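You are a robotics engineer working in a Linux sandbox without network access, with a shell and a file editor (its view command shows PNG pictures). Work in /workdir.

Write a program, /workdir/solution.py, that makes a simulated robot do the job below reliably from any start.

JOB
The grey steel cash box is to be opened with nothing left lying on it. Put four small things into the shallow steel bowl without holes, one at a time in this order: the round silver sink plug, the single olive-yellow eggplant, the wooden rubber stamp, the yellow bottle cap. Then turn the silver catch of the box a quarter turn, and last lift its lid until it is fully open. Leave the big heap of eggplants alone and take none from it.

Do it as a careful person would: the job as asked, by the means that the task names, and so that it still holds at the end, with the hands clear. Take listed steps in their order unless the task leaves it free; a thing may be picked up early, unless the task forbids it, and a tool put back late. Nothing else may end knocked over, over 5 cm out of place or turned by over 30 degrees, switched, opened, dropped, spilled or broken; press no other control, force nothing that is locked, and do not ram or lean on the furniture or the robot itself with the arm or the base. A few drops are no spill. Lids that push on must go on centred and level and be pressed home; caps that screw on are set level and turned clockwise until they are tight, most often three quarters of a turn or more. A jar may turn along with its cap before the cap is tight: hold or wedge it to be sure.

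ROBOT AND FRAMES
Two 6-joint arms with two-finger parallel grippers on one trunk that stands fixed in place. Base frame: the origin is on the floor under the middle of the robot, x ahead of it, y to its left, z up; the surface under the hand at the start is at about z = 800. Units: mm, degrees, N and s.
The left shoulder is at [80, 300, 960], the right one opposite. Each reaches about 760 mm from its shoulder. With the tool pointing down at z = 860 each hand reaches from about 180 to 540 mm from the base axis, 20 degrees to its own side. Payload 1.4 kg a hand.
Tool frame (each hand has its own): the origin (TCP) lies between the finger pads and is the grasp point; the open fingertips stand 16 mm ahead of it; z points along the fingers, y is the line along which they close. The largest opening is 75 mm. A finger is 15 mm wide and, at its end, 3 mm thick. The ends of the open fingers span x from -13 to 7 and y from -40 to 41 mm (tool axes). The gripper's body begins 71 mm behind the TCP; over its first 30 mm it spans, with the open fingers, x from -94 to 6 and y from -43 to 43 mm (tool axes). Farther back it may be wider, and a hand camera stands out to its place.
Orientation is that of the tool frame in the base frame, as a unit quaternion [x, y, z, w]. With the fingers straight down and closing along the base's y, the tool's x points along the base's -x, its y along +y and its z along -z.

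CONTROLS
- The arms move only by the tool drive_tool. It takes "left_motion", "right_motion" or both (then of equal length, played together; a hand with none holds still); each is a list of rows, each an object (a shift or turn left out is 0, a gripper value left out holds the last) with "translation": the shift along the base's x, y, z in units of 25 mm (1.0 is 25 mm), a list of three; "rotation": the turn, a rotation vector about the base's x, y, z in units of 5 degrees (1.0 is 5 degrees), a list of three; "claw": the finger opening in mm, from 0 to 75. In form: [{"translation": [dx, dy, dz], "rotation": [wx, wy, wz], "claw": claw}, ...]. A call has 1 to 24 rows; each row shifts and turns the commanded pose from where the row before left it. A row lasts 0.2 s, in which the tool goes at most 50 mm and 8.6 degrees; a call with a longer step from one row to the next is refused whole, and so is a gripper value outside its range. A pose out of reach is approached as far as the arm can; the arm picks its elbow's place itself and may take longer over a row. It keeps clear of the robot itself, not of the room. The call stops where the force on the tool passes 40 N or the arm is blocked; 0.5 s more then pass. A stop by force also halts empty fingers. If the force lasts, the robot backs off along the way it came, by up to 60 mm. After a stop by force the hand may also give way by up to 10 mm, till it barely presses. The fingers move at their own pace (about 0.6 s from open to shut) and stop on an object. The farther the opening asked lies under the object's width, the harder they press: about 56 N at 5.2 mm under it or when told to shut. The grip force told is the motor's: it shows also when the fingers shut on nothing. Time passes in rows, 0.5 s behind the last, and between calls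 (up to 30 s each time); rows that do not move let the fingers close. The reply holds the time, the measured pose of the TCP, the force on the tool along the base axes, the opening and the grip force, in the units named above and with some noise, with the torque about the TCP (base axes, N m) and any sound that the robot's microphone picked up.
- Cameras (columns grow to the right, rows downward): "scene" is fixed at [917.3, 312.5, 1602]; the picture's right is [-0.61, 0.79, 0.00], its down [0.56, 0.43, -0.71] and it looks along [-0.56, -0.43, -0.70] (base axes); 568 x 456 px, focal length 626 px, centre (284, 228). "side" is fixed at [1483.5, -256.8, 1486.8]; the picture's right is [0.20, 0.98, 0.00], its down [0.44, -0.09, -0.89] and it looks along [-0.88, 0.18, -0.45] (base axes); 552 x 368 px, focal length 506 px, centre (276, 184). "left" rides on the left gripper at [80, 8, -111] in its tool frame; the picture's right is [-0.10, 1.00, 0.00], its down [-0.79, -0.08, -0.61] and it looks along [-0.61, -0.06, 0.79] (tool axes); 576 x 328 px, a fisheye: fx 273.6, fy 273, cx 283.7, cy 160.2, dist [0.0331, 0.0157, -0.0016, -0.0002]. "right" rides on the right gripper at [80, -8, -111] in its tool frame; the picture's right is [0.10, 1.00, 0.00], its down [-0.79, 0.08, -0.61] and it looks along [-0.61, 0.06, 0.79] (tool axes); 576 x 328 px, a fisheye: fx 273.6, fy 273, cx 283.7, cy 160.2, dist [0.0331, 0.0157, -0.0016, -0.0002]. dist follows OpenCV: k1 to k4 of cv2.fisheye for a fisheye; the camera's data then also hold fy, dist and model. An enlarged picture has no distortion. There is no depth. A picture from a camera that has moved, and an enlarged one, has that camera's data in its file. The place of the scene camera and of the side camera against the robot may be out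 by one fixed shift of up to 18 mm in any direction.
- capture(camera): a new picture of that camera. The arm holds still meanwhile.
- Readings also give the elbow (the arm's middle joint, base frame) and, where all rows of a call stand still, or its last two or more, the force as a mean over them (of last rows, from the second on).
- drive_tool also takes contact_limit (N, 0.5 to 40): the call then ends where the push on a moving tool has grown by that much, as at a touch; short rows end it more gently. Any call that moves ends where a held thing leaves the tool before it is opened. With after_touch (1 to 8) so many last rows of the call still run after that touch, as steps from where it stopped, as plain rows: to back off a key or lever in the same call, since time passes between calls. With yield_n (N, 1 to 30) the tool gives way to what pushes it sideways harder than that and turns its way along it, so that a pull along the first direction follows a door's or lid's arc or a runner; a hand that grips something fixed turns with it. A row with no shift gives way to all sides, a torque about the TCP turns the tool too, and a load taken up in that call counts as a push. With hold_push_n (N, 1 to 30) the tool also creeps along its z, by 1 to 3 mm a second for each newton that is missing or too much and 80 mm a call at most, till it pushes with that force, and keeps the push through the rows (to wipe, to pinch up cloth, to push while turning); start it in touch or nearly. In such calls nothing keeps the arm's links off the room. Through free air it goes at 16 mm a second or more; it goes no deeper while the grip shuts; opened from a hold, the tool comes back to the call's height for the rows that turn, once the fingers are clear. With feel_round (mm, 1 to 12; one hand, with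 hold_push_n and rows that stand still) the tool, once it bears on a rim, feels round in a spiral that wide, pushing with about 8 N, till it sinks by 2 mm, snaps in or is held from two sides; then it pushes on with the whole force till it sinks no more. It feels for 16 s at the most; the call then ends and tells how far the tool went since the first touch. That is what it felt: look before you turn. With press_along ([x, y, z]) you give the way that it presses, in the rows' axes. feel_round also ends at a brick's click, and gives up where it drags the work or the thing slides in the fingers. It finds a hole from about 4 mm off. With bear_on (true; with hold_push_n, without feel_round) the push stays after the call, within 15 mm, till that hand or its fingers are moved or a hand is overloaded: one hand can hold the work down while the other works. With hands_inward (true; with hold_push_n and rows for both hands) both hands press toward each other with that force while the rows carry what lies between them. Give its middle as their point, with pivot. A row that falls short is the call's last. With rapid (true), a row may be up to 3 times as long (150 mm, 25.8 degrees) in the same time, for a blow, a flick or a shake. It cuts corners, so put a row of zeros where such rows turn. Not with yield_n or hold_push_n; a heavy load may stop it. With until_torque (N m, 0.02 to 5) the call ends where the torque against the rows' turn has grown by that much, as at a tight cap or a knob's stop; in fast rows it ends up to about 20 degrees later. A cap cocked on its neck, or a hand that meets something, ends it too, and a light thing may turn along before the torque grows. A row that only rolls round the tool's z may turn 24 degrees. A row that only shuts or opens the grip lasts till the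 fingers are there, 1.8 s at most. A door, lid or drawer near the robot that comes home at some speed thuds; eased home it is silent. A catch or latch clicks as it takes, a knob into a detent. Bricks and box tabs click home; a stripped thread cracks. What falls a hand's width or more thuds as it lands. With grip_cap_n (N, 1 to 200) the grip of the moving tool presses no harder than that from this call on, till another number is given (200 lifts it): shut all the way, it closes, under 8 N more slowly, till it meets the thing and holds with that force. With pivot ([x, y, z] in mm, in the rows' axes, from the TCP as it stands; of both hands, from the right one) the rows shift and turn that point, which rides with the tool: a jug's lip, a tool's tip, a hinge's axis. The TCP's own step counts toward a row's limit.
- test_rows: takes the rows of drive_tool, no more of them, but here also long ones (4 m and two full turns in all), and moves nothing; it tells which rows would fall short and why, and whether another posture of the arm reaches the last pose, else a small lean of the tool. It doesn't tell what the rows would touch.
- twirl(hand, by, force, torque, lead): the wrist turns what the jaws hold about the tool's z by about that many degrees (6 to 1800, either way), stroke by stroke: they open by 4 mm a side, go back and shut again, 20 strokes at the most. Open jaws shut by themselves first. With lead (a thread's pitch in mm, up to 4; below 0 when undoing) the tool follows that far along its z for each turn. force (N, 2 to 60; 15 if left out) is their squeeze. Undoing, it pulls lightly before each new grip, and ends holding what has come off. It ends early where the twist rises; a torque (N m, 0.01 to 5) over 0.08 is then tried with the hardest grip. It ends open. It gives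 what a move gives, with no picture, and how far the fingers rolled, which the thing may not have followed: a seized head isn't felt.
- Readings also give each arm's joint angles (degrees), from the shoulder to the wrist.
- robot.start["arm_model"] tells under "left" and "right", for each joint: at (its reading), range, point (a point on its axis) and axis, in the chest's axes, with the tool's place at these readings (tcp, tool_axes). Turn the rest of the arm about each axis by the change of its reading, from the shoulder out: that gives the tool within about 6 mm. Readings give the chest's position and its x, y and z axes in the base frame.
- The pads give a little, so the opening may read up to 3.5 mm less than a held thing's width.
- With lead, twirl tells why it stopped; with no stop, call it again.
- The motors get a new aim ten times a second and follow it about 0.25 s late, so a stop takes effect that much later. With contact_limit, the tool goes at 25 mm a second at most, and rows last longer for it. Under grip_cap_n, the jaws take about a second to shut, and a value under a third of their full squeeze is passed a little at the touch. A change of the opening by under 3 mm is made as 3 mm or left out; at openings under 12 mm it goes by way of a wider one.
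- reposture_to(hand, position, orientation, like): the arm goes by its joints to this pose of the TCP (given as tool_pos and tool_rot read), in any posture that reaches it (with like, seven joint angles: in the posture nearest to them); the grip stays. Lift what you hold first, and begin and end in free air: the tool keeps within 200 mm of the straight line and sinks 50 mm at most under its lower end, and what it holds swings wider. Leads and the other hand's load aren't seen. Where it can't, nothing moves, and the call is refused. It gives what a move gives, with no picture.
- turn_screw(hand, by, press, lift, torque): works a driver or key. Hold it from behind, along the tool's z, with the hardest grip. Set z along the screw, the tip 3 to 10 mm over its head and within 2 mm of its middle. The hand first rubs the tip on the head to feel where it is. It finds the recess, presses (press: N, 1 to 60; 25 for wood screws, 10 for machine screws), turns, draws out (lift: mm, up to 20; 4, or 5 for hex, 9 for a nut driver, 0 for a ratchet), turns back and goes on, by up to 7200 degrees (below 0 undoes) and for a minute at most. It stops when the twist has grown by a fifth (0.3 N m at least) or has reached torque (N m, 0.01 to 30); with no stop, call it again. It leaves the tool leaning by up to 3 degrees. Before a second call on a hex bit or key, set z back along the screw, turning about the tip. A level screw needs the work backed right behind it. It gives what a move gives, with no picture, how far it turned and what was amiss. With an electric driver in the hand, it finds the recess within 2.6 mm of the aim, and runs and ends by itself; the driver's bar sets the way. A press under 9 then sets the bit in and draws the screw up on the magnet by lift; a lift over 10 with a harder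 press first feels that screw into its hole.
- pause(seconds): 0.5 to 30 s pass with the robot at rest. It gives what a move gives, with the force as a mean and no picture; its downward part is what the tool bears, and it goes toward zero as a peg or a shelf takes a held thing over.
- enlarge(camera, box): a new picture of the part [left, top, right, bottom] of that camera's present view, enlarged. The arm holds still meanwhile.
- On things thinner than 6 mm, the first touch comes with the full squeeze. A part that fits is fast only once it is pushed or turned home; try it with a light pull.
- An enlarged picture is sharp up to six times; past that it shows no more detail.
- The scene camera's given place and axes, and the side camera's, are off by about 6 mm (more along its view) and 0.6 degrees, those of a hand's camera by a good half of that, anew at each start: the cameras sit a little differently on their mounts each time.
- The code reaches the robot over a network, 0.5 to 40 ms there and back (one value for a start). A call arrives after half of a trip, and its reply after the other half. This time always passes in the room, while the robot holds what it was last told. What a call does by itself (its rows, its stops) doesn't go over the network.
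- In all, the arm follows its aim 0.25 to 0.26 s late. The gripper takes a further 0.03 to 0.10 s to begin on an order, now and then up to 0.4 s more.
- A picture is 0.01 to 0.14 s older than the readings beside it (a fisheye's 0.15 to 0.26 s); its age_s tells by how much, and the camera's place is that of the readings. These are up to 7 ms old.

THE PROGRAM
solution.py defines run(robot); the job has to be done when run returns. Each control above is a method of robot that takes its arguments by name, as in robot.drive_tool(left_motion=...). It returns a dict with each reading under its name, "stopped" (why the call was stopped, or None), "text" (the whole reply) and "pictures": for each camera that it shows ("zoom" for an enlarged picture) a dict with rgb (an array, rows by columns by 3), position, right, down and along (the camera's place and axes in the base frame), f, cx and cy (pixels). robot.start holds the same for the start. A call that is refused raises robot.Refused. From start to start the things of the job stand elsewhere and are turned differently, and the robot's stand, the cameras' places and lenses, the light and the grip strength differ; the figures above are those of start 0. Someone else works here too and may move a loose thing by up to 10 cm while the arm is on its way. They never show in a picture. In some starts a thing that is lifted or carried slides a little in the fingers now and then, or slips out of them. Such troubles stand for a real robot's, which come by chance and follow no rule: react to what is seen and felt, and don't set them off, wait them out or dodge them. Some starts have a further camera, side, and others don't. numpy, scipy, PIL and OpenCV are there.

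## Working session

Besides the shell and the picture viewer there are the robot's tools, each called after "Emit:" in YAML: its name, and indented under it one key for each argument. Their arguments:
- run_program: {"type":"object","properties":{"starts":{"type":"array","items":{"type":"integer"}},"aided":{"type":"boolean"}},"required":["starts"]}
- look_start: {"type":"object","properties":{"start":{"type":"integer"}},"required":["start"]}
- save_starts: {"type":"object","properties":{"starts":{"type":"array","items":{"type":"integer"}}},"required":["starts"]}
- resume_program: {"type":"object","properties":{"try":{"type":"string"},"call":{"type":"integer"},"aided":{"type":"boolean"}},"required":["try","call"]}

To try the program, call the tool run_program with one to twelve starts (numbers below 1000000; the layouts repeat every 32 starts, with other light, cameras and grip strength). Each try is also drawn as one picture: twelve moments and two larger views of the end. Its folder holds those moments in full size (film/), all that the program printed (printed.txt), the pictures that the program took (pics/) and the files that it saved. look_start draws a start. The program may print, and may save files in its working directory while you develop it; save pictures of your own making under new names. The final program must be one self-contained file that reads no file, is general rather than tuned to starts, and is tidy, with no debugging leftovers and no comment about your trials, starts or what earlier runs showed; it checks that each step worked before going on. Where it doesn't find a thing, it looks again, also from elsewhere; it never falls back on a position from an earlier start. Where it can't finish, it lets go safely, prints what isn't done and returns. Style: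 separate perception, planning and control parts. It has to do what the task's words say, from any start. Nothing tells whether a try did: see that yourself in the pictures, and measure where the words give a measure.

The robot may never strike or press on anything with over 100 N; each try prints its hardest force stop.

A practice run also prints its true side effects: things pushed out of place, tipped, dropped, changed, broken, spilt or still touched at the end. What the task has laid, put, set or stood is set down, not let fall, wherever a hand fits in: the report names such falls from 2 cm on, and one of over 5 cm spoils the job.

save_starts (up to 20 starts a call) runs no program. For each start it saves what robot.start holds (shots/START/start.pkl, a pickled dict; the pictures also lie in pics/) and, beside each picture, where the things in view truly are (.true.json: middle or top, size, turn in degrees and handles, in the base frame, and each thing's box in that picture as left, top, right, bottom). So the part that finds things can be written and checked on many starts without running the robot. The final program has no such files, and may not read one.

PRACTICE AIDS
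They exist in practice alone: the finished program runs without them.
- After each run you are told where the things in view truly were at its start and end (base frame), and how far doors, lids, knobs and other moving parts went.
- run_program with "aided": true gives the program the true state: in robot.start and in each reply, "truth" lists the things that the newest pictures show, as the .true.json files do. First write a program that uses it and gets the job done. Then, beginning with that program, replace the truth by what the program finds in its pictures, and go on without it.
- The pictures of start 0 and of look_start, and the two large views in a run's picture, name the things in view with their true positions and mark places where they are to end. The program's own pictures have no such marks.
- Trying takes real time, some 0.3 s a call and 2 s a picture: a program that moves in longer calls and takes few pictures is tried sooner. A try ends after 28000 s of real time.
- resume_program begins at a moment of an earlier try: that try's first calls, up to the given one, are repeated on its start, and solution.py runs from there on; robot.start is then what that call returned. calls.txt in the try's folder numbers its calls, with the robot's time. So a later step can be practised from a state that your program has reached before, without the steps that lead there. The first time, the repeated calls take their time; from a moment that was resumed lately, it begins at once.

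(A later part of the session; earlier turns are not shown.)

```bash
cd /workdir; cat dev/parts/30_vision.py
```

```text
# ======================================================================================
# Perception, part 1: pictures, and fitting outlines to their edges.
# ======================================================================================

class View:
    """A picture, its camera's pose (x right, y down, z along) and a mask of what may be used."""

    def __init__(self, picture):
        self.rgb = picture["rgb"]
        self.smooth = cv2.GaussianBlur(self.rgb.astype(np.float32), (0, 0), 0.7)
        axes = np.array([picture["right"], picture["down"], picture["along"]]).T
        self.camera = pose(picture["position"], Rotation.from_matrix(axes).as_matrix())
        self.focal = np.array([picture["f"], picture.get("fy", picture["f"])])
        self.centre = np.array([picture["cx"], picture["cy"]])
        self.dist = picture.get("dist")
        self.size = np.array(self.rgb.shape[1::-1])
        self.free = np.ones(self.rgb.shape[:2], bool)
        self.white = np.percentile(self.smooth[::4, ::4], 80, axis=(0, 1))

    @property
    def eye(self):
        return self.camera[:3, 3]

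    def pixels(self, local):
        if self.dist is None:
            return self.centre + self.focal * local[..., :2] / np.maximum(local[..., 2:], 1.0)
        radius = np.linalg.norm(local[..., :2], axis=-1, keepdims=True) + 1e-9
        angle = np.arctan2(radius, local[..., 2:])
        return self.centre + self.focal * local[..., :2] / radius * angle * self.bulge(np.minimum(angle, 1.6))

    def bulge(self, angle):
        return np.polyval(np.r_[self.dist[::-1], 1], angle ** 2)

    def project(self, points, camera=None):
        return self.pixels(carry(inverse(self.camera if camera is None else camera), points))

    def rays(self, pixels):
        plane = (np.asarray(pixels, float) - self.centre) / self.focal
        depth = np.ones_like(plane[..., :1])
        if self.dist is not None:
            radius = angle = np.linalg.norm(plane, axis=-1, keepdims=True) + 1e-9
            for _ in range(8):
                angle = radius / self.bulge(angle)
            plane, depth = plane / radius * np.sin(angle), np.cos(angle)
        return unit(np.concatenate([plane, depth], -1) @ self.camera[:3, :3].T)

    def at_height(self, pixels, z):
        rays = self.rays(pixels)
        return self.eye + rays * (z - self.eye[2]) / np.minimum(rays[..., 2:], -1e-3)

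    def scale(self, point):
        """Pixels for each mm at a point."""
        return self.focal[0] / np.linalg.norm(point - self.eye)

    def shows(self, pixels):
        inside = ((pixels > 3) & (pixels < self.size - 4)).all(-1)
        index = np.clip(pixels, 0, self.size - 1).astype(int)
        return inside & self.free[index[..., 1], index[..., 0]]

    def silhouette(self, parts, grow=0):
        mask = np.zeros(self.free.shape, np.uint8)
        for part in parts:
            if self.dist is not None and len(part) < 12:
                part = ((part[:, None] + part[None]) / 2).reshape(-1, 3)
            hull = cv2.convexHull((np.clip(self.project(part), -4000, 4000) * 16).astype(np.int32))
            cv2.fillConvexPoly(mask, hull, 1, shift=4)
        if grow:
            mask = cv2.dilate(mask, cv2.getStructuringElement(cv2.MORPH_ELLIPSE, (2 * grow + 1,) * 2))
        return mask > 0

    def without(self, parts, grow=2):
        """The same view, with what these convex parts hide left out."""
        view = copy.copy(self)
        view.free = self.free & ~self.silhouette(parts, grow)
        return view

    def levelled(self, centre, half, step):
        """The view as if the camera looked straight down, `half` pixels of `step` mm round a point."""
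        marks = np.arange(-half, half + 1) * step
        pixels = self.project(centre + np.dstack([*np.meshgrid(marks, -marks), np.zeros((len(marks),) * 2)]))
        x, y, height = (self.eye - centre) / step
        view = View({"rgb": sample(self.smooth, pixels), "position": self.eye, "right": (1, 0, 0),
                     "down": (0, -1, 0), "along": -UP, "f": height, "cx": half + x, "cy": half - y})
        view.free, view.white = self.shows(pixels), self.white
        return view

    def likeness(self, colour):
        """For each pixel, from 0 to 1, how well it has a colour."""
        red, green, blue = np.moveaxis(np.log((self.smooth + 8) / (self.white + 8)), 2, 0)
        tints, (low, high) = np.dstack([red - green, green - blue, (red + green) / 2]), np.array(colour).T
        beyond = np.maximum(low - tints, tints - high).clip(0) / [0.04, 0.06, 0.12]
        return np.exp(-0.5 * (beyond ** 2).sum(2)).astype(np.float32)


def sample(image, pixels):
    """The image at an array (rows by columns by 2) of pixel positions."""
    pixels = pixels.astype(np.float32)
    return cv2.remap(image, pixels[..., 0], pixels[..., 1], cv2.INTER_LINEAR, borderMode=cv2.BORDER_REPLICATE)


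@dataclass
class Outline:
    """Points on edges, with each edge's direction and the way to its brighter side (or zeros)."""
    points: np.ndarray
    along: np.ndarray
    bright: np.ndarray

    @staticmethod
    def of_lines(lines, step):
        """From lines given as (start, end, way to the brighter side)."""
        starts, ends, bright = np.array(lines, float).transpose(1, 0, 2)
        counts = np.maximum(np.round(np.linalg.norm(ends - starts, axis=1) / step), 1).astype(int)
        line = np.repeat(np.arange(len(counts)), counts)
        shares = np.concatenate([(np.arange(count) + 0.5) / count for count in counts])
        return Outline(starts[line] + shares[:, None] * (ends - starts)[line], unit(ends - starts)[line], bright[line])

    def moved(self, frame):
        return Outline(carry(frame, self.points), self.along @ frame[:3, :3].T, self.bright @ frame[:3, :3].T)

    def seen(self, view, camera=None):
        """Pixel positions, edge normals in the picture and the sign of the step along these."""
        pixels = view.project(self.points, camera)
        along = unit(view.project(self.points + self.along, camera) - pixels)
        normals = np.stack([along[:, 1], -along[:, 0]], 1)
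        signs = np.sign(((view.project(self.points + self.bright, camera) - pixels) * normals).sum(1))
        return pixels, normals, signs


def find_edges(view, pixels, normals, signs, reach):
    """The best edge within `reach` of each pixel along its normal, and a trust from 0 to 1."""
    steps = np.arange(-reach - 1, reach + 1.01, 0.5)
    lines = pixels[:, None] + steps[None, :, None] * normals[:, None]
    sideways = (normals[:, ::-1] * [-1.5, 1.5])[:, None]
    profile = sum(sample(view.smooth, lines + k * sideways) for k in (-1, 0, 1)) / 3
    change, steps = profile[:, 2:] - profile[:, :-2], steps[1:-1]
    slope = np.where(change.mean(-1) * signs[:, None] < 0, 0, np.sqrt((change ** 2).mean(-1)))
    peaks = (slope[:, 1:-1] >= slope[:, :-2]) & (slope[:, 1:-1] > slope[:, 2:])
    merit = np.where(peaks, np.sqrt(slope[:, 1:-1]) * np.exp(-0.5 * (steps[1:-1] / reach) ** 2), 0)
    best, rows = merit.argmax(1) + 1, np.arange(len(pixels))
    before, top, after = (slope[rows, best + k] for k in (-1, 0, 1))
    offset = steps[best] + 0.5 * np.clip(0.5 * (before - after) / np.minimum(before - 2 * top + after, -1e-6), -0.5, 0.5)
    return pixels + offset[:, None] * normals, np.where(merit.max(1) > 0, np.clip((top - 1) / 4, 0, 1), 0)


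@dataclass
class Fit:
    """Fitted parameters, how many outline points met an edge, of how many, and what they tell."""
    values: np.ndarray
    hits: float = 0.0
    count: int = 0
    information: np.ndarray = None

    @property
    def share(self):
        return self.hits / max(self.count, 1)


def fit_outline(view, outline_from, camera_at, start, doubt, reaches=(10, 5, 3, 2), slack=0.7):
    """Fits parameters, with a prior about zero, till an outline lies on the picture's edges.

    `camera_at(values)` is the camera's pose in the outline's frame, `outline_from(eye)` the
    outline as seen from there.
    """
    values, prior = np.array(start, float), np.linalg.inv(doubt)
    for reach in reaches:
        camera = camera_at(values)
        outline = outline_from(camera[:3, 3])
        pixels, normals, signs = outline.seen(view, camera)
        used = view.shows(pixels)
        if used.sum() < 8:
            return Fit(values)
        points, normals = outline.points[used], normals[used]
        edges, trust = find_edges(view, pixels[used], normals, signs[used], reach)

        def gaps(trial):
            return ((view.project(points, camera_at(trial)) - edges) * normals).sum(1)

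        gap = gaps(values)
        slopes = np.stack([(gaps(values + step) - gap) / 0.01 for step in 0.01 * np.eye(len(values))], 1)
        for narrowing in range(1, 5):
            weight = trust / (1 + (gap / max(slack, reach / 2 / narrowing)) ** 2) ** 2
            information = slopes.T @ (slopes * weight[:, None])
            step = -np.linalg.solve(information + prior, slopes.T @ (weight * gap) + prior @ values)
            values, gap = values + step, gap + slopes @ step
    return Fit(values, (trust * np.exp(-0.5 * (gap / slack) ** 2)).sum(), len(gap), information)


def edge_field(view, blur):
    """The direction toward the brighter side, at full length on any clear edge."""
    light = cv2.GaussianBlur(np.log(view.smooth.mean(2) + 20), (0, 0), blur)
    slope = np.dstack([cv2.Sobel(light, -1, 1, 0), cv2.Sobel(light, -1, 0, 1)]) * blur / 8
    slope = slope / (np.linalg.norm(slope, axis=2, keepdims=True) + 0.03) * view.free[..., None]
    slope[[0, -1]] = slope[:, [0, -1]] = 0
    return slope.astype(np.float32)


def edge_support(field_, pixels, normals, signs):
    """For each row of pixel positions, how well the picture's edges bear it out."""
    slope = sample(field_, pixels)
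    across = (slope * normals).sum(-1)
    along = np.abs(slope[..., 0] * normals[..., 1] - slope[..., 1] * normals[..., 0])
    return np.maximum(np.where(signs == 0, np.abs(across), across * signs) - 0.7 * along, 0).sum(-1)


def best_apart(scores, places, apart, count):
    """Indices of the highest scores whose places differ by more than `apart`."""
    scores, chosen = np.array(scores, float), []
    while len(chosen) < count and np.isfinite(scores.max()):
        chosen.append(scores.argmax())
        scores[(np.abs(places - places[chosen[-1]]) <= apart).all(1)] = -np.inf
    return chosen


def contour(parts, eye, step=4.0):
    """The outer edge of some convex parts, as seen from `eye`."""
    sight = np.vstack(parts).mean(0) - eye
    across = np.linalg.svd(sight[None])[2][1:].T

    def flat(points):
        return (points - eye) @ across * (sight @ sight) / ((points - eye) @ sight)[:, None]

    hulls = [ConvexHull(flat(part)) for part in parts]
    outline = Outline.of_lines([(part[a], part[b], np.zeros(3)) for part, hull in zip(parts, hulls)
                                for a, b in hull.simplices], step)
    outer = np.min([(flat(outline.points) @ hull.equations[:, :2].T + hull.equations[:, 2]).max(1)
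                    for hull in hulls], 0) > -0.2
    return Outline(outline.points[outer], outline.along[outer], outline.bright[outer])


def finger_outline():
    lines = []
    for side in (-1, 1):
        mirror = np.array([1, side, 1])
        for a, b, bright in (((7, 40.6, 12), (7, 44.3, -9), (0, 1, 0)), ((7, 46.5, -16), (7, 58.1, -44), (0, 1, 0)),
                             ((-16, 38.4, 7.8), (-39.3, 38.4, -28.1), (0, -1, 0))):
            lines.append((a * mirror, b * mirror, bright * mirror))
        lines += [((7, 38.5, 14.7) * mirror, (7, 39.1, 14.7) * mirror, UP)] * 3
    return Outline.of_lines(lines, 4)


def box_outline(eye, step=6.0):
    """The edges of the shut box that show from `eye`, in the box's frame."""
    corners = np.array([(1, -1, 0), (1, 1, 0), (-1, 1, 0), (-1, -1, 0)]) * np.r_[BOX_HALF, 0]
    top, front, lines = BOX_HEIGHT * UP, BOX_HALF[0], []
    outward = [heading(90 * side) for side in range(4)]
    facing = [unit(eye - (corners[i] + corners[(i + 1) % 4] + top) / 2) @ outward[i] for i in range(4)]
    for i in range(4):
        a, b = corners[i], corners[(i + 1) % 4]
        pieces = [(a, b)] if i else [(a, (front, -TAB_HALF - 2, 0)), ((front, TAB_HALF + 2, 0), b)]
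        if not 0 < facing[i] < 0.1:
            lines += [(p + top, q + top, -np.sign(facing[i]) * outward[i]) for p, q in pieces]
        if facing[i] > 0:
            lines.append((a, b, -UP))
        if (facing[i] > 0) != (facing[i - 1] > 0):
            lines.append((a, a + top, outward[i - 1] if facing[i] > 0 else outward[i]))
    tab = [(front, -TAB_HALF, 0), (TAB_END, -TAB_HALF, 0), (TAB_END, TAB_HALF, 0), (front, TAB_HALF, 0)] + top
    lines += [(a, b, np.zeros(3)) for a, b in zip(tab, tab[1:])]
    return Outline.of_lines(lines, step)


def nudged(frame, values):
    """A pose shifted by the first three values and turned about itself by the last three."""
    return pose(frame[:3, 3] + values[:3], turn(values[3:]) @ frame[:3, :3])


def find_mount(view, given):
    """The hand camera's pose in the tool frame, from the wide open fingers in its picture."""
    outline, doubt = finger_outline(), np.diag(np.array([3, 3, 3, 0.3, 0.3, 0.3]) ** 2)
    fits = [fit_outline(view, lambda eye: outline, lambda values: nudged(given, values),
                        np.r_[given[:3, :3] @ [x, y, 0], 0, 0, 0], doubt)
            for x in (0, -5, 5) for y in (0, -5, 5)]
    best = max(fits, key=lambda fit: fit.hits)
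    return nudged(given, best.values), best.share


def sight_box(view, hand, mount, box, doubt):
    """Fits the true pose of the hand to its camera's picture of the shut box."""
    def camera_at(values):
        return inverse(box) @ nudged(hand, values) @ mount

    camera, starts = hand @ mount, [np.zeros(6)]
    outline = box_outline(carry(inverse(box), camera[:3, 3])).moved(box)
    _, normals, signs = outline.seen(view, camera)
    span = np.clip(2.5 * np.sqrt(np.diag(doubt)[3:].max()) + 0.6 * np.sqrt(np.diag(doubt)[:3].max()), 2, 14)
    pans = np.arange(-span, span + 0.1, 0.7)
    swings = np.array(list(itertools.product(pans, pans, np.linspace(-0.6, 0.6, 7) * span)))
    pixels = view.pixels(np.einsum("pi,kij->kpj", carry(inverse(camera), outline.points), turn(swings)))
    support = edge_support(edge_field(view, 2.0), pixels, normals, signs)
    for i in best_apart(support, swings, 2.4, 5):
        rotvec = camera[:3, :3] @ swings[i]
        starts.append(np.r_[turned_about(hand, camera[:3, 3], rotvec)[:3, 3] - hand[:3, 3], rotvec])
    fits = [fit_outline(view, box_outline, camera_at, start, 4 * doubt) for start in starts]
    return max(fits, key=lambda fit: fit.hits - 0.3 * fit.values @ np.linalg.solve(doubt, fit.values))
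```

```bash
cd /workdir; cat dev/parts/35_finding.py
```

```text
# ======================================================================================
# Perception, part 2: finding the box, the bowl and the small things in a picture.
# ======================================================================================

@dataclass
class Finding:
    """A pose, and from 0 to 1 how well the picture bears it out."""
    frame: np.ndarray = None
    score: float = 0.0


def best_of(findings):
    return max(findings, key=lambda finding: finding.score, default=Finding())


def edge_tensor(image, faint):
    """For each pixel (cos 2a, sin 2a) of its edge's normal, at full length on a clear edge."""
    across, down = (np.atleast_3d(cv2.Sobel(image, -1, *order)) / 8 for order in ((1, 0), (0, 1)))
    tensor = np.dstack([(across ** 2 - down ** 2).mean(2), 2 * (across * down).mean(2)])
    return tensor / (cv2.dilate(np.linalg.norm(tensor, axis=2), np.ones((3, 3)))[..., None] + faint ** 2)


def sweep(view, parts, poses, colour, centre, reach, step, count):
    """Slides a shape's silhouette, in each of some poses, over the level round `centre`.

    Gives the poses, at places apart, where the picture best shows its edges and its colour.
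    """
    shapes = [placed(shifted(frame, centre), parts) for frame in poses]
    points = np.vstack([np.vstack(shape) for shape in shapes])
    shadow = view.eye + (points - view.eye) * (centre[2] - view.eye[2]) / np.minimum(points[:, 2:] - view.eye[2], -20)
    rim, inner = int(min(np.abs(shadow - centre).max(), 250) / step) + 4, int(reach / step)
    level = view.levelled(centre, inner + rim, step)
    edges = edge_tensor(np.log(level.smooth + 20), 0.014) * level.free[..., None]
    likeness = np.where(level.free, level.likeness(colour), 0.3).astype(np.float32)
    scores, window = [], np.s_[inner:inner + 2 * rim + 1]
    for shape in shapes:
        mask = level.silhouette(shape)[window, window].astype(np.float32)
        kernel = edge_tensor(cv2.GaussianBlur(mask, (0, 0), 0.8), 0.1)
        scores.append(cv2.matchTemplate(edges, kernel, cv2.TM_CCORR) * cv2.matchTemplate(likeness, mask, cv2.TM_CCORR)
                      / max(np.linalg.norm(kernel, axis=2).sum() * mask.sum(), 1))
    scores, marks = np.reshape(scores, (len(poses), -1)), np.arange(-inner, inner + 1) * step
    shifts = np.stack(np.meshgrid(marks, -marks, 0), -1).reshape(-1, 3)
    return [shifted(poses[scores[:, i].argmax()], centre + shifts[i])
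            for i in best_apart(scores.max(0), shifts, 5 * step, count)]


def fit_pose(view, outline_from, frame, doubt, first):
    """Fits a pose to edges at most `first` mm away; `doubt` is in mm for its shift, degrees for its turn."""
    scale = view.scale(frame[:3, 3])
    fit = fit_outline(view, outline_from, lambda values: inverse(nudged(frame, values)) @ view.camera,
                      np.zeros(6), np.diag(np.square(doubt) + 1e-6),
                      np.round(np.geomspace(max(first * scale, 2.5), 2, 4)), np.clip(0.55 * scale, 0.9, 1.6))
    frame = nudged(frame, fit.values)
    whole = len(outline_from(carry(inverse(frame), view.eye)).points)
    return Finding(frame, fit.hits / max(fit.count, 0.6 * whole))


def fit_near(view, outline_from, frame, doubt, first):
    """The best fit from starting places all over the doubt."""
    shifts = itertools.product(*[(0, -1.2 * spread, 1.2 * spread) if spread > first / 2 else (0,) for spread in doubt[:3]])
    return best_of(fit_pose(view, outline_from, shifted(frame, shift), doubt, first) for shift in shifts)


def fit_box(view, frame, doubt=(8, 8, 0, 0, 0, 4)):
    return best_of(fit_pose(view, box_outline, frame, doubt, first) for first in (9, 2))


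def find_box(view, centre, reach):
    """The shut box as the camera has it, which may be a little off the table and off level."""
    lid, poses = cuboid(np.r_[-BOX_HALF, 0], np.r_[BOX_HALF, 0]), [standing((0, 0, 0), yaw) for yaw in range(0, 180, 3)]
    frames = sweep(view, [lid], poses, BOX_COLOUR, np.r_[centre[:2], TABLE_Z + BOX_HEIGHT], reach, 3.0, 8)
    return best_of(fit_box(view, frame @ standing(-BOX_HEIGHT * UP, back), (10, 10, 10, 0.6, 0.6, 5))
                   for frame in frames for back in (0, 180))


def face_box(view, frame, catch_angle):
    """The box fitted closely, and turned the way round in which its tab and its catch are seen."""
    front = [LID_PARTS[1], *placed(standing(CATCH_PIVOT, catch_angle), CATCH_PARTS)]

    def front_shown(way):
        return fit_pose(view, lambda eye: contour(front, eye, 2.0), way.frame, (0.7, 0.7, 0.7, 0, 0, 0), 2).score

    ways = [fit_box(view, frame @ standing((0, 0, 0), back), (3, 3, 3, 0.3, 0.3, 1)) for back in (0, 180)]
    return max(ways, key=lambda way: way.score + front_shown(way))


def fit_open_box(view, scene):
    """The box by its body alone."""
    view = view.without(placed(scene.lid(), LID_PARTS), 4)
    return fit_near(view, lambda eye: contour(BOX_PARTS, eye), scene.box, (6, 6, 0, 0, 0, 3), 6)


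def fit_bowl(view, place, doubt=(5, 5, 1, 0, 0, 0)):
    rim = ring(BOWL_RADIUS, BOWL_HEIGHT, 120)
    outline = Outline(rim, np.cross(UP, unit(rim * [1, 1, 0])), np.zeros_like(rim))
    return fit_near(view, lambda eye: outline, pose(place), doubt, 6)


def find_bowl(view, centre, reach):
    frames = sweep(view, [ring(BOWL_RADIUS, 0, 60)], [np.eye(4)], ANY_COLOUR,
                   np.r_[centre[:2], TABLE_Z + BOWL_HEIGHT], reach, 3.0, 6)
    return best_of(fit_bowl(view, frame[:3, 3] - BOWL_HEIGHT * UP) for frame in frames)


def fit_thing(view, shape, frame, doubt=(4, 4, 0)):
    """Fits a small thing near a pose to the picture's edges; the score also counts its colour."""
    tilt = 0 if upright(frame) else 2
    found = fit_near(view, lambda eye: contour(shape.parts, eye), frame, (*doubt, tilt, tilt, 8), 3.5)
    inside = view.silhouette(placed(found.frame, shape.parts)) & view.free
    return Finding(found.frame, found.score * view.likeness(shape.colour)[inside].sum() / max(inside.sum(), 1))


def unhidden(view, scene, frame):
    """The view without the box and the bowl, where these stand between the camera and a thing on the table."""
    foot = frame[:3, 3]
    if scene.floor(foot) > TABLE_Z:
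        return view
    return view.without([part for part in (*placed(scene.box, BOX_PARTS + LID_PARTS), BOWL_PART + scene.bowl)
                         if (part.mean(0) - foot)[:2] @ (view.eye - foot)[:2] > 0])


def find_thing(view, shape, scene, centre, reach, possible):
    """A small thing on the box, in the bowl or on the table, in a pose that is `possible`; in doubt, upright."""
    def findings(rests, part, z):
        for rough in sweep(part, shape.parts, rests, shape.colour, np.r_[centre[:2], z], reach, 2.5, 6):
            spot = carry(rough, shape.points.mean(0))
            spot[2] = scene.floor(spot)
            if abs(spot[2] - z) < 25 and possible(rough):
                for frame in filter(possible, sweep(part, shape.parts, rests, shape.colour, spot, 18, 1.5, 2)):
                    found = fit_thing(unhidden(part, scene, frame), shape, frame)
                    yield Finding(found.frame, found.score * (1 if frame[2, 2] > 0.99 else 0.9))

    beside_box, best = view.without(placed(scene.box, BOX_PARTS + LID_PARTS)), Finding()
    for rests in shape.rests():
        if best.score < shape.clear:
            best = best_of([best, *findings(rests, view, TABLE_Z + BOX_HEIGHT), *findings(rests, beside_box, TABLE_Z)])
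    return best


def least_shift(point, eye, seen):
    """The shift, level rather than up or down, that brings a point onto the line of sight to where it is seen."""
    sight, shift = unit(seen - eye), seen - point
    weighted = sight * [1, 1, 2.5]
    return shift - sight * (shift @ weighted) / (sight @ weighted)


def find_angle(view, box, parts, pivot, axis, angles):
    """The angle of some parts, given about their pivot, that turn about an axis of the box; and its score."""
    view = copy.copy(view)
    view.camera = inverse(box) @ view.camera
    size = np.abs(np.vstack(parts)).max()
    found = best_of(fit_pose(view, lambda eye: contour(parts, eye, size / 25), pose(pivot, turn(angle * axis)),
                             np.r_[0.7, 0.7, 0.7, 5 * np.abs(axis)], size / 20) for angle in angles)
    return turn_between(np.eye(4), found.frame) @ axis, found.score


def find_catch_angle(view, box):
    return find_angle(view, box, CATCH_PARTS, CATCH_PIVOT, UP, range(0, 91, 6))


def find_lid_angle(view, box):
    return find_angle(view, box, [part - HINGE for part in LID_PARTS], HINGE, np.array([0, -1.0, 0]), range(0, 101, 4))


class Cameras:
    """Takes pictures: with a fixed camera, placed by the box that it sees, or with a hand's."""

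    def __init__(self, robot):
        self.robot = robot
        self.fixed = [name for name in ("scene", "side") if name in robot.start["pictures"]]
        self.name, self.correction, self.first = None, np.eye(4), {}
        self.mounts = {side: self.mount(side) for side in ("left", "right")}

    def mount(self, side):
        view = View(self.robot.start["pictures"][side])
        given = inverse(read_tool(self.robot.start, side)) @ view.camera
        found, share = find_mount(view, given)
        return found if share > 0.5 else given

    def choose(self, name):
        self.name, self.correction = name, np.eye(4)

    def level_by(self, box):
        """Corrects the fixed camera so that the box stands level on the table; gives its pose then."""
        level = standing(np.r_[box[:2, 3], TABLE_Z], bearing(box[:3, 0]))
        self.correction = level @ inverse(box) @ self.correction
        return level

    def corrected(self, picture):
        view = View(picture)
        view.camera = self.correction @ view.camera
        return view

    def whole(self):
        view = self.corrected(self.robot.capture(camera=self.name)["pictures"][self.name])
        self.first.setdefault(self.name, view.smooth)
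        return view

    def changes(self):
        """The whole picture, masked to what has changed since the first one."""
        view = self.whole()
        view.free = cv2.GaussianBlur(np.abs(view.smooth - self.first[self.name]).max(2), (0, 0), 1.5) > 14
        return view

    def zoom(self, point, radius):
        whole = self.corrected(self.robot.start["pictures"][self.name])
        middle, half = np.clip(whole.project(point), 0, whole.size), radius * whole.scale(point)
        box = np.r_[np.maximum(middle - half, 0), np.minimum(middle + half, whole.size)]
        return self.corrected(self.robot.enlarge(camera=self.name, box=box.astype(int).tolist())["pictures"]["zoom"])

    def from_hand(self, side, hand, opening):
        view = View(self.robot.capture(camera=side)["pictures"][side])
        view.camera = hand @ self.mounts[side]
        return view.without(placed(hand, [*finger_parts(opening), KNUCKLES]), 4)
```

```bash
cd /workdir; cat dev/parts/40_planning.py
```

```text
# ======================================================================================
# Planning: poses and ways that the arm reaches with room to spare.
# ======================================================================================

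def cuboid_distance(points, low, high):
    beyond = np.maximum(low - points, points - high)
    return np.linalg.norm(np.maximum(beyond, 0), axis=1) + np.minimum(beyond.max(1), 0)


def bowl_distance(scene, points):
    section = np.stack([scene.from_bowl(points), points[:, 2] - TABLE_Z], 1)
    starts, runs = BOWL_PROFILE[:-1], np.diff(BOWL_PROFILE, axis=0)
    offsets = section[:, None] - starts
    shares = np.clip((offsets * runs).sum(-1) / (runs ** 2).sum(-1), 0, 1)
    distance = np.linalg.norm(offsets - shares[..., None] * runs, axis=-1).min(1)
    under = (section[:, 0] < BOWL_RADIUS) & (section[:, 1] < np.interp(section[:, 0], *BOWL_PROFILE.T))
    return np.where(under, -distance, distance)


def distances(scene, points, skip=()):
    """How far each point is from everything in the scene but the parts named in `skip`."""
    found = [np.full(len(points), 1000.0)]
    if "table" not in skip:
        found.append(points[:, 2] - TABLE_Z)
    if "box" not in skip:
        found.append(cuboid_distance(carry(inverse(scene.box), points), np.r_[-BOX_HALF, 0], np.r_[BOX_HALF, HINGE[2]]))
    if "lid" not in skip:
        local = carry(inverse(scene.lid()), points)
        found.append(cuboid_distance(local, np.r_[-BOX_HALF, HINGE[2]], np.r_[BOX_HALF, BOX_HEIGHT]))
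        found.append(cuboid_distance(local, np.array([0, -TAB_HALF, HINGE[2]]), np.array([TAB_END, TAB_HALF, BOX_HEIGHT])))
    if "catch" not in skip:
        local = carry(inverse(scene.catch()), points)
        found.append(cuboid_distance(local, WING_LOW - 18 * UP, WING_HIGH))
        found.append(cuboid_distance(local, TONGUE_LOW, TONGUE_HIGH))
    if "bowl" not in skip:
        found.append(bowl_distance(scene, points))
    found = np.min(found, 0)
    for name, frame in scene.things.items():
        near = np.linalg.norm(points - frame[:3, 3], axis=1) < 120
        if name not in skip and near.any():
            found[near] = np.minimum(found[near], SHAPES[name].distance(carry(inverse(frame), points[near])))
    return found


SUPPORTS = ("table", "box", "lid", "bowl")


@dataclass
class Load:
    """A thing in the hand: its pose in the tool frame, the fingers' opening on it, the hand's pose as it took it."""
    name: str
    frame: np.ndarray
    width: float
    origin: np.ndarray

    @property
    def points(self):
        return carry(self.frame, SHAPES[self.name].points)


@dataclass
class Grasp:
    hand: np.ndarray
    hover: np.ndarray
    opening: float
    cost: float


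class Planner:
    LEANS = np.arange(10, 66, 5)
    WRIST_RADIUS = 45.0
    RELEASE = 16.0      # How far the fingers open to let go.
    # Where each thing is wished in the bowl: outward from the shoulder, and to the left.
    SPOTS = {"plug": (-8, 28), "eggplant": (42, 8), "stamp": (12, -32), "cap": (-38, -18)}

    def __init__(self, calibration, scene):
        self.chain, self.calibration, self.scene = calibration.chain, calibration, scene
        self.hands = {}

    def azimuth(self, point):
        return bearing(point - self.chain.points[0])

    def joints(self, hand, margin=4.0, seed=None):
        """Joint angles for a pose of the hand, none nearer to its end than `margin`; else None."""
        if seed is None:
            seed = self.chain.home + [self.azimuth(hand[:3, 3]) * self.chain.axes[0, 2], 10, -15, -10, 0, 0]
            roll = turn_between(self.chain.forward(seed), hand) @ hand[:3, 2]
            seed[5] += roll * np.sign(self.chain.axes[5] @ self.chain.tool[:3, 2])
        q = self.calibration.solve(hand, seed)
        if q is None:
            return None
        q[5] = wrap(q[5])
        return q if self.chain.margin(q) >= margin else None

    def hand_points(self, opening):
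        opening = round(opening / 2) * 2
        if opening not in self.hands:
            self.hands[opening] = hand_points(opening)
        return self.hands[opening]

    def room(self, hand, opening, skip=()):
        return distances(self.scene, carry(hand, self.hand_points(opening)), skip).min()

    def arm_room(self, q, opening, load=None, skip=()):
        """The least distance of the hand, its load, the wrist and the forearm from the scene."""
        hand, joints = self.calibration.hand(q), self.chain.links(q)[1]
        points = carry(hand, self.hand_points(opening))
        if load:
            points = np.vstack([points, carry(hand, load.points[::3])])
        links = np.vstack([joints[3:5], spaced(joints[2], joints[3], 50)])
        return min(distances(self.scene, points, skip).min(), distances(self.scene, links).min() - self.WRIST_RADIUS)

    def raised(self, q, height):
        """Joint angles with the hand that much higher, leaned outward as far as that needs."""
        hand = shifted(self.calibration.hand(q), height * UP)
        outward = np.cross(heading(self.azimuth(hand[:3, 3])), UP)
        for lean in range(0, 41, 5):
            higher = self.joints(turned_about(hand, hand[:3, 3], lean * outward), seed=q)
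            if higher is not None:
                return higher
        return None

    def route(self, start, goal, opening, load=None):
        """The lowest way between two postures that keeps clear; it rises at either end if need be."""
        def room(path):
            steps = [q for a, b in zip(path, path[1:]) for q in np.linspace(a, b, int(np.abs(b - a).max() / 2.5) + 2)]
            rooms = np.array([self.arm_room(q, opening, load) for q in steps])
            places = np.array([self.chain.forward(q)[:3, 3] for q in steps])
            wanted = np.minimum(rooms[0] - 3 + 0.3 * np.linalg.norm(places - places[0], axis=1),
                                rooms[-1] - 3 + 0.3 * np.linalg.norm(places - places[-1], axis=1))
            return (rooms - np.minimum(wanted, 16)).min()

        heights = [self.calibration.hand(q)[2, 3] for q in (start, goal)]
        best = (-np.inf, None)
        for level in [min(heights)] + list(max(heights) + np.array([0, 20, 45, 80, 130, 200])):
            vias = [self.raised(q, level - z) for q, z in zip((start, goal), heights) if level > z + 3]
            if all(via is not None for via in vias):
                path = [start] + vias + [goal]
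                best = max(best, (room(path), path), key=lambda entry: entry[0])
                if best[0] >= 0:
                    break
        if best[0] < -10:
            raise Trouble("there is no clear way for the arm")
        return best[1][1:]

    def lookouts(self, point, off_axis, distance):
        """Poses, on one side after the other, from which the camera sees a point that far off the fingers' axis."""
        seen = CAMERA_PLACE + distance * turn([0, -off_axis, 0]) @ UP
        for swerve in (0, 20, -20, 40, -40):
            for lean in self.LEANS[1:]:
                axes = tool_axes(self.azimuth(point) + swerve, lean)
                hand = pose(point - axes @ seen, axes)
                q = self.joints(hand)
                if q is not None and self.arm_room(q, WIDEST) > 25:
                    yield hand
                    break

    def grasp(self, name, target):
        """The best way to take a thing where it is that also lets it be set down round `target`; or None."""
        frame, azimuth = self.scene.things[name], self.azimuth(target)
        hold = SHAPES[name].hold_for(frame)
        spot, opening, found = carry(frame, hold.height * UP), min(hold.width + 26, WIDEST), []
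        near_side = target - 35 * heading(azimuth) + (hold.height + 55) * UP
        leans = [lean for lean in self.LEANS if self.joints(pose(near_side, tool_axes(azimuth, lean))) is not None]
        for swerve, lean in itertools.product((0, -15, 15, -30, 30, -50, 50, -75, 75), leans):
            for axes in self.closings(tool_axes(self.azimuth(spot) + swerve, lean), frame):
                hand = pose(spot - axes @ [-1.5, 0, hold.depth], axes)
                lift = max(0, 2.0 - self.room(hand, opening, skip=(*self.scene.things, "catch")))
                hand = shifted(hand, lift * UP)
                hover = shifted(hand, 48 * unit(UP * 0.7 - axes[:, 2]))
                q = self.joints(hand, 6)
                if q is None or lift > 9 or any(self.joints(near, 2, q) is None for near in (hover, shifted(hand, 28 * UP))):
                    continue
                ways = [blend(hand, hover, share) for share in (0, 0.5, 1)]
                room = min(self.room(way, opening, skip=(name, *SUPPORTS)) for way in ways)
                if room > 1 and min(self.room(way, opening, skip=(name,)) for way in ways) > 0:
                    cost = lean + 0.3 * abs(swerve) + 4 * max(0, 12 - room) + 1.2 * max(0, 16 - self.chain.margin(q))
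                    found.append(Grasp(hand, hover, opening, cost + 2 * max(0, lift - 4)))
        for grasp in sorted(found, key=lambda grasp: grasp.cost)[:15]:
            if self.placing(Load(name, inverse(grasp.hand) @ frame, hold.width, grasp.hand), target) is not None:
                return grasp
        return None

    @staticmethod
    def closings(axes, frame):
        """The tool's axes as they are for an upright thing, else rolled to close across the thing."""
        if upright(frame):
            return [axes]
        across = unit(np.cross(axes[:, 2], frame[:3, 2]))
        return [np.stack([np.cross(y, axes[:, 2]), y, axes[:, 2]], 1) for y in (across, -across)]

    def lift(self, hand, load):
        """The pose a little above, and a little to a side if the load has more room to rise there."""
        points = np.vstack([self.hand_points(load.width), load.points])

        def room(goal):
            rising = np.vstack([carry(shifted(goal, height * UP), points) for height in (-8, 8, 24)])
            return min(distances(self.scene, rising).min(), 6) if self.joints(goal, 2) is not None else -np.inf

        return max((shifted(hand, shift) for shift in (28 * UP, *ring(14, 28, 8))), key=room)

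    def placing(self, load, target):
        """The pose of the hand that sets its load down round `target`, as upright as it was taken; or None."""
        scene, azimuth, opening, options = self.scene, self.azimuth(target), min(load.width + self.RELEASE, WIDEST), []
        wish = target + scene.in_bowl(target) * turn(azimuth * UP) @ np.r_[self.SPOTS[load.name], 0]
        steps = np.arange(-54, 55, 6)
        spots = target + np.array([(x, y, 0) for x in steps for y in steps if np.hypot(x, y) < 56])
        others = (load.name, *SUPPORTS)
        for swerve in (0, -20, 20, -40, 40, -65, 65):
            axes = turn((azimuth + swerve - bearing(load.origin[:3, 2])) * UP) @ load.origin[:3, :3]
            hanging = load.points @ axes.T
            for spot in spots:
                place = spot - hanging.mean(0)
                place[2] += (scene.floor(hanging + place) - (hanging + place)[:, 2]).max()
                crowding = max(0, 9 - distances(scene, (hanging + place)[::2], skip=others).min())
                perched = (hanging + place)[:, 2].min() - scene.floor(target)
                cost = 0.3 * np.linalg.norm(spot - wish) + 0.1 * abs(swerve) + 3 * crowding + 2.5 * perched
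                options.append((cost, pose(place, axes)))
        best = (np.inf, None)
        for cost, lowest in sorted(options, key=lambda option: option[0])[:400]:
            if cost >= best[0]:
                break
            for lift in range(0, 17, 2):
                goal = shifted(lowest, lift * UP)
                if (distances(scene, carry(goal, load.points), skip=others).min() > -1
                        and self.room(goal, opening, skip=(load.name,)) > 0):
                    q = self.joints(goal, 5)
                    if q is not None and self.joints(shifted(goal, 45 * UP), 2, q) is not None:
                        cost += 2 * lift + 3 * max(0, 10 - self.room(goal, opening, skip=others))
                        best = min(best, (cost, goal), key=lambda option: option[0])
                    break
        return best[1]

    def press(self):
        """The pose in which the fingertips bear on the lid, in the corner farthest from the catch."""
        spot = carry(self.scene.box, [-48, -66, BOX_HEIGHT])
        for lean in self.LEANS[2:]:
            axes = tool_axes(self.azimuth(spot), lean)
            hand = pose(spot - FINGERTIP * axes[:, 2], axes)
            if all(self.joints(shifted(hand, height * UP)) is not None for height in (0, 50)):
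                return hand
        raise Trouble("the second hand does not reach the box")

    def on_wing(self, angle, flip, lean, lift=0.0):
        """The hand with its fingertips on the two faces of the catch's wing."""
        catch = self.scene.catch(angle)
        z = tool_axes(self.azimuth(catch[:3, 3]), lean)[:, 2]
        x = flip * unit(np.cross(catch[:3, 1], z))
        axes = np.stack([x, np.cross(z, x), z], 1)
        hand = pose(carry(catch, (WING_LOW + WING_HIGH) / 2) - axes @ [-3, 0, 10], axes)
        lowest = carry(hand, self.hand_points(6))[:, 2].min()
        return shifted(hand, (catch[2, 3] + WING_LOW[2] + 4.0 - lowest + lift) * UP)

    def catch_stroke(self, first):
        """The angles through which one grip turns the catch, at most a little past its stop; and the hand's poses."""
        options = []
        for flip, lean in itertools.product((1, -1), (0, 4, 8, 12, 16, 20, 25, 30)):
            def reached(angle):
                return all(self.joints(self.on_wing(angle, flip, lean, lift), margin) is not None
                           for lift, margin in ((0, 5), (25, 2)))

            angles = list(itertools.takewhile(reached, np.linspace(first, CATCH_OPEN + 6, int((CATCH_OPEN - first) / 5) + 2)))
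            if len(angles) > 1:
                options.append((angles[-1] - 0.4 * lean, angles, flip, lean))
        if not options:
            raise Trouble("the hand does not reach the catch")
        _, angles, flip, lean = max(options, key=lambda option: option[0])
        return angles, [self.on_wing(angle, flip, lean) for angle in angles]

    def under_tab(self, angle, radius, gap, dip, side):
        """The open hand on edge, its lower fingertip `gap` under the lid at `radius` from the hinge."""
        axes = tool_axes(bearing(-self.scene.box[:3, 0]), 90 - dip, 90 * side)
        tip = carry(self.scene.lid(angle), HINGE + [radius, 0, -gap])
        return pose(tip - axes @ [-3, -np.sign(axes[2, 1]) * WIDEST / 2, FINGERTIP], axes)

    def lid_stroke(self):
        """Poses that bring a finger before the tab and under it, and those that then swing the lid open."""
        first, best = self.scene.lid_angle, (0.0, None)
        angles = np.linspace(first, LID_OPEN + 1, int((LID_OPEN - first) / 10) + 2)
        for side, dip in itertools.product((1, -1), (20, 28)):
            def hand(angle, radius, gap):
                return self.under_tab(angle, radius, gap, np.interp(angle, (60, 100), (dip, dip - 5)), side)

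            radii = np.interp(angles, (35, 80), (158, 146))
            approach = [hand(first, radius, 12) for radius in (205, 185, radii[0])]
            swing = [hand(angle, radius, 0) for angle, radius in zip(angles, radii)]
            postures = [self.joints(way, 0) for way in approach + swing]
            if all(q is not None for q in postures):
                room = min(min(self.chain.margin(q), self.arm_room(q, WIDEST, skip=("lid", "box", "catch")), 15)
                           for q in postures)
                best = max(best, (room - 0.1 * (dip - 20), (approach, swing)), key=lambda option: option[0])
        if best[1] is None:
            raise Trouble("the hand has no way to the lid's tab")
        return best[1]
```

```bash
cd /workdir; cat dev/parts/50_control.py
```

```text
# ======================================================================================
# Control, part 1: one arm, driven through joint angles to poses of its true hand.
# ======================================================================================

class Arm:
    ROWS_A_CALL = 24
    STILL = [{}] * 3
    # How far each joint trails its command, and the least step that is worth asking of it.
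    FRICTION = np.array([0.22, 0.55, 0.5, 0.42, 0.28, 0.3])
    LEAST_STEP = np.array([0.1, 0.15, 0.2, 0.2, 0.2, 0.5])

    def __init__(self, robot, side, scene):
        self.robot, self.side = robot, side
        self.chain = Chain(robot.start["arm_model"][side], np.array(robot.start["chest position"]))
        self.calibration = Calibration(self.chain)
        self.plan = Planner(self.calibration, scene)
        self.read(robot.start)
        self.aim = self.q.copy()
        self.drag, self.sag = np.zeros(6), np.zeros(6)
        self.load = None
        self.parking = None

    def read(self, reply):
        self.reply = reply
        self.width = reply[self.side + "_width"]
        rounded = np.array(reply[self.side + "_joint angles"])[self.chain.joints]
        exact = self.chain.solve(read_tool(reply, self.side), rounded)
        self.q = exact if exact is not None and np.abs(exact - rounded).max() < 1 else rounded

    @property
    def hand(self):
        return self.calibration.hand(self.q)

    def drive(self, rows, **options):
        self.read(self.robot.drive_tool(**{self.side + "_motion": rows}, **options))

    def rows_along(self, path, speed):
        """Rows of at most `speed` mm that take the command along joint angles, easing in and out."""
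        poses = [self.chain.forward(q) for q in path]
        lengths = [max(np.linalg.norm(b[:3, 3] - a[:3, 3]), 5 * np.linalg.norm(turn_between(a, b)), 1e-3)
                   for a, b in zip(poses, poses[1:])]
        along = np.r_[0, np.cumsum(lengths)]
        count = int(along[-1] / speed) + (3 if along[-1] > speed else 1)
        pace = np.minimum(np.minimum(np.arange(1, count + 1), np.arange(count, 0, -1)), 3)
        marks = np.r_[0, np.cumsum(pace)] / pace.sum() * along[-1]
        stops = np.array([np.interp(marks, along, joint) for joint in np.array(path).T]).T
        poses = [self.chain.forward(q) for q in stops]
        return stops[1:], [{"translation": ((b[:3, 3] - a[:3, 3]) / 25).tolist(),
                            "rotation": (turn_between(a, b) / 5).tolist()} for a, b in zip(poses, poses[1:])]

    def command(self, aims, speed):
        stops, rows = self.rows_along(aims, speed)
        rows += self.STILL
        for first in range(0, len(rows), self.ROWS_A_CALL):
            self.drive(rows[first:first + self.ROWS_A_CALL])
            if self.reply["stopped"] or "out of reach" in self.reply["text"]:
                self.start_afresh()
                raise Trouble(f"the {self.side} arm stopped short: {self.reply['stopped'] or 'out of reach'}")
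        self.aim = stops[-1]

    def start_afresh(self):
        """Takes the command to be where the arm is, after the robot has moved it by itself."""
        self.aim, self.drag = self.q + self.sag, np.zeros(6)

    def follow(self, path, speed, touching=False):
        """Moves through joint angles, leading each joint by its friction and its sag."""
        aims, drag, last = [self.aim], self.drag, self.q
        for goal in path:
            for q in np.linspace(last, goal, int(np.abs(goal - last).max() / 3) + 2)[1:]:
                drag = np.clip(drag + (q - last) / 0.08, -1, 1)
                aims.append(np.clip(q + self.sag + self.FRICTION * drag, *self.chain.stops.T))
                last = q
        self.command(aims, speed)
        self.drag = drag
        if not touching:
            self.sag = np.clip(self.aim - self.q - self.FRICTION * drag, -3, 3)

    def slide(self, *goals, speed=12.0, touching=False):
        """Moves in straight lines through poses."""
        path = [self.q]
        for start, goal in zip((self.hand, *goals), goals):
            count = int(max(np.linalg.norm(goal[:3, 3] - start[:3, 3]) / 12, np.linalg.norm(turn_between(start, goal)) / 5)) + 1
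            for share in np.arange(1, count + 1) / count:
                path.append(self.calibration.solve(blend(start, goal, share), path[-1]))
                if path[-1] is None or self.chain.margin(path[-1]) < -4:
                    raise Trouble(f"a pose is out of the {self.side} arm's reach")
        self.follow(path[1:], speed, touching)

    def settle(self, goal):
        """Goes slowly to a pose and works off what the soft joints leave; it doesn't push on what is in its way."""
        sag = self.sag
        self.slide(goal, speed=6)
        weight, damping = np.array([1, 1, 1.3, 1.2, 1.2, 1.2]), np.diag(np.array([1, 2, 1.5, 0.5, 0.5, 0.3]) ** 2)
        for _ in range(3):
            error = np.r_[goal[:3, 3] - self.hand[:3, 3], turn_between(self.hand, goal)]
            if np.linalg.norm(error[:3]) < 1.5:
                break
            jacobian, used, before = self.chain.jacobian(self.q)[1] * weight[:, None], np.ones(6, bool), self.q
            for _ in range(3):
                slopes = jacobian * used
                step = np.linalg.solve(slopes.T @ slopes + damping, slopes.T @ (error * weight))
                used = np.abs(step) > self.LEAST_STEP
            lead = used * (step + 0.6 * self.FRICTION * (np.sign(step) - self.drag))
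            self.command([self.aim, self.aim + lead], 6)
            moved = self.q - before
            self.drag = np.where(np.abs(moved) > 0.08, np.sign(moved), np.clip(self.drag + (lead - moved) / self.FRICTION, -1, 1))
            self.sag = self.aim - self.q - self.FRICTION * self.drag
            if np.linalg.norm(goal[:3, 3] - self.hand[:3, 3]) > max(5, 0.7 * np.linalg.norm(error[:3])):
                self.sag = sag
                return self.follow([self.q], 6, touching=True)

    def travel(self, q):
        self.follow(self.plan.route(self.q, q, self.width, self.load), 20 if self.load else 30)

    def go(self, hand):
        q = self.plan.joints(hand, 1)
        if q is None:
            raise Trouble(f"a pose is out of the {self.side} arm's reach")
        self.travel(q)

    def rise(self, height):
        higher = self.plan.raised(self.q, height)
        if higher is not None:
            self.follow([higher], 12)

    @property
    def parked(self):
        return self.parking is not None and np.abs(self.q - self.parking).max() < 5

    def park(self):
        """Swings the arm up and out to its own side, clear of the things and of the cameras' view."""
        if self.parking is None:
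            self.slide(shifted(self.hand, [-40, 0, 90]), speed=25)
            outward = np.sign(self.chain.points[0, 1] * self.chain.axes[0, 2])
            self.parking = self.q + [45 * outward, 0, 0, 0, 0, 0]
            self.follow([self.parking], 35)
        elif not self.parked:
            self.travel(self.parking)

    def come_to_rest(self):
        for _ in range(4):
            before = self.hand[:3, 3]
            self.drive(self.STILL)
            if np.linalg.norm(self.hand[:3, 3] - before) < 0.6:
                break

    def open(self, width):
        self.drive([{"claw": min(width, WIDEST)}])

    def grip(self, force):
        self.drive([{"claw": 0.0}, {}, {}], grip_cap_n=force)
```

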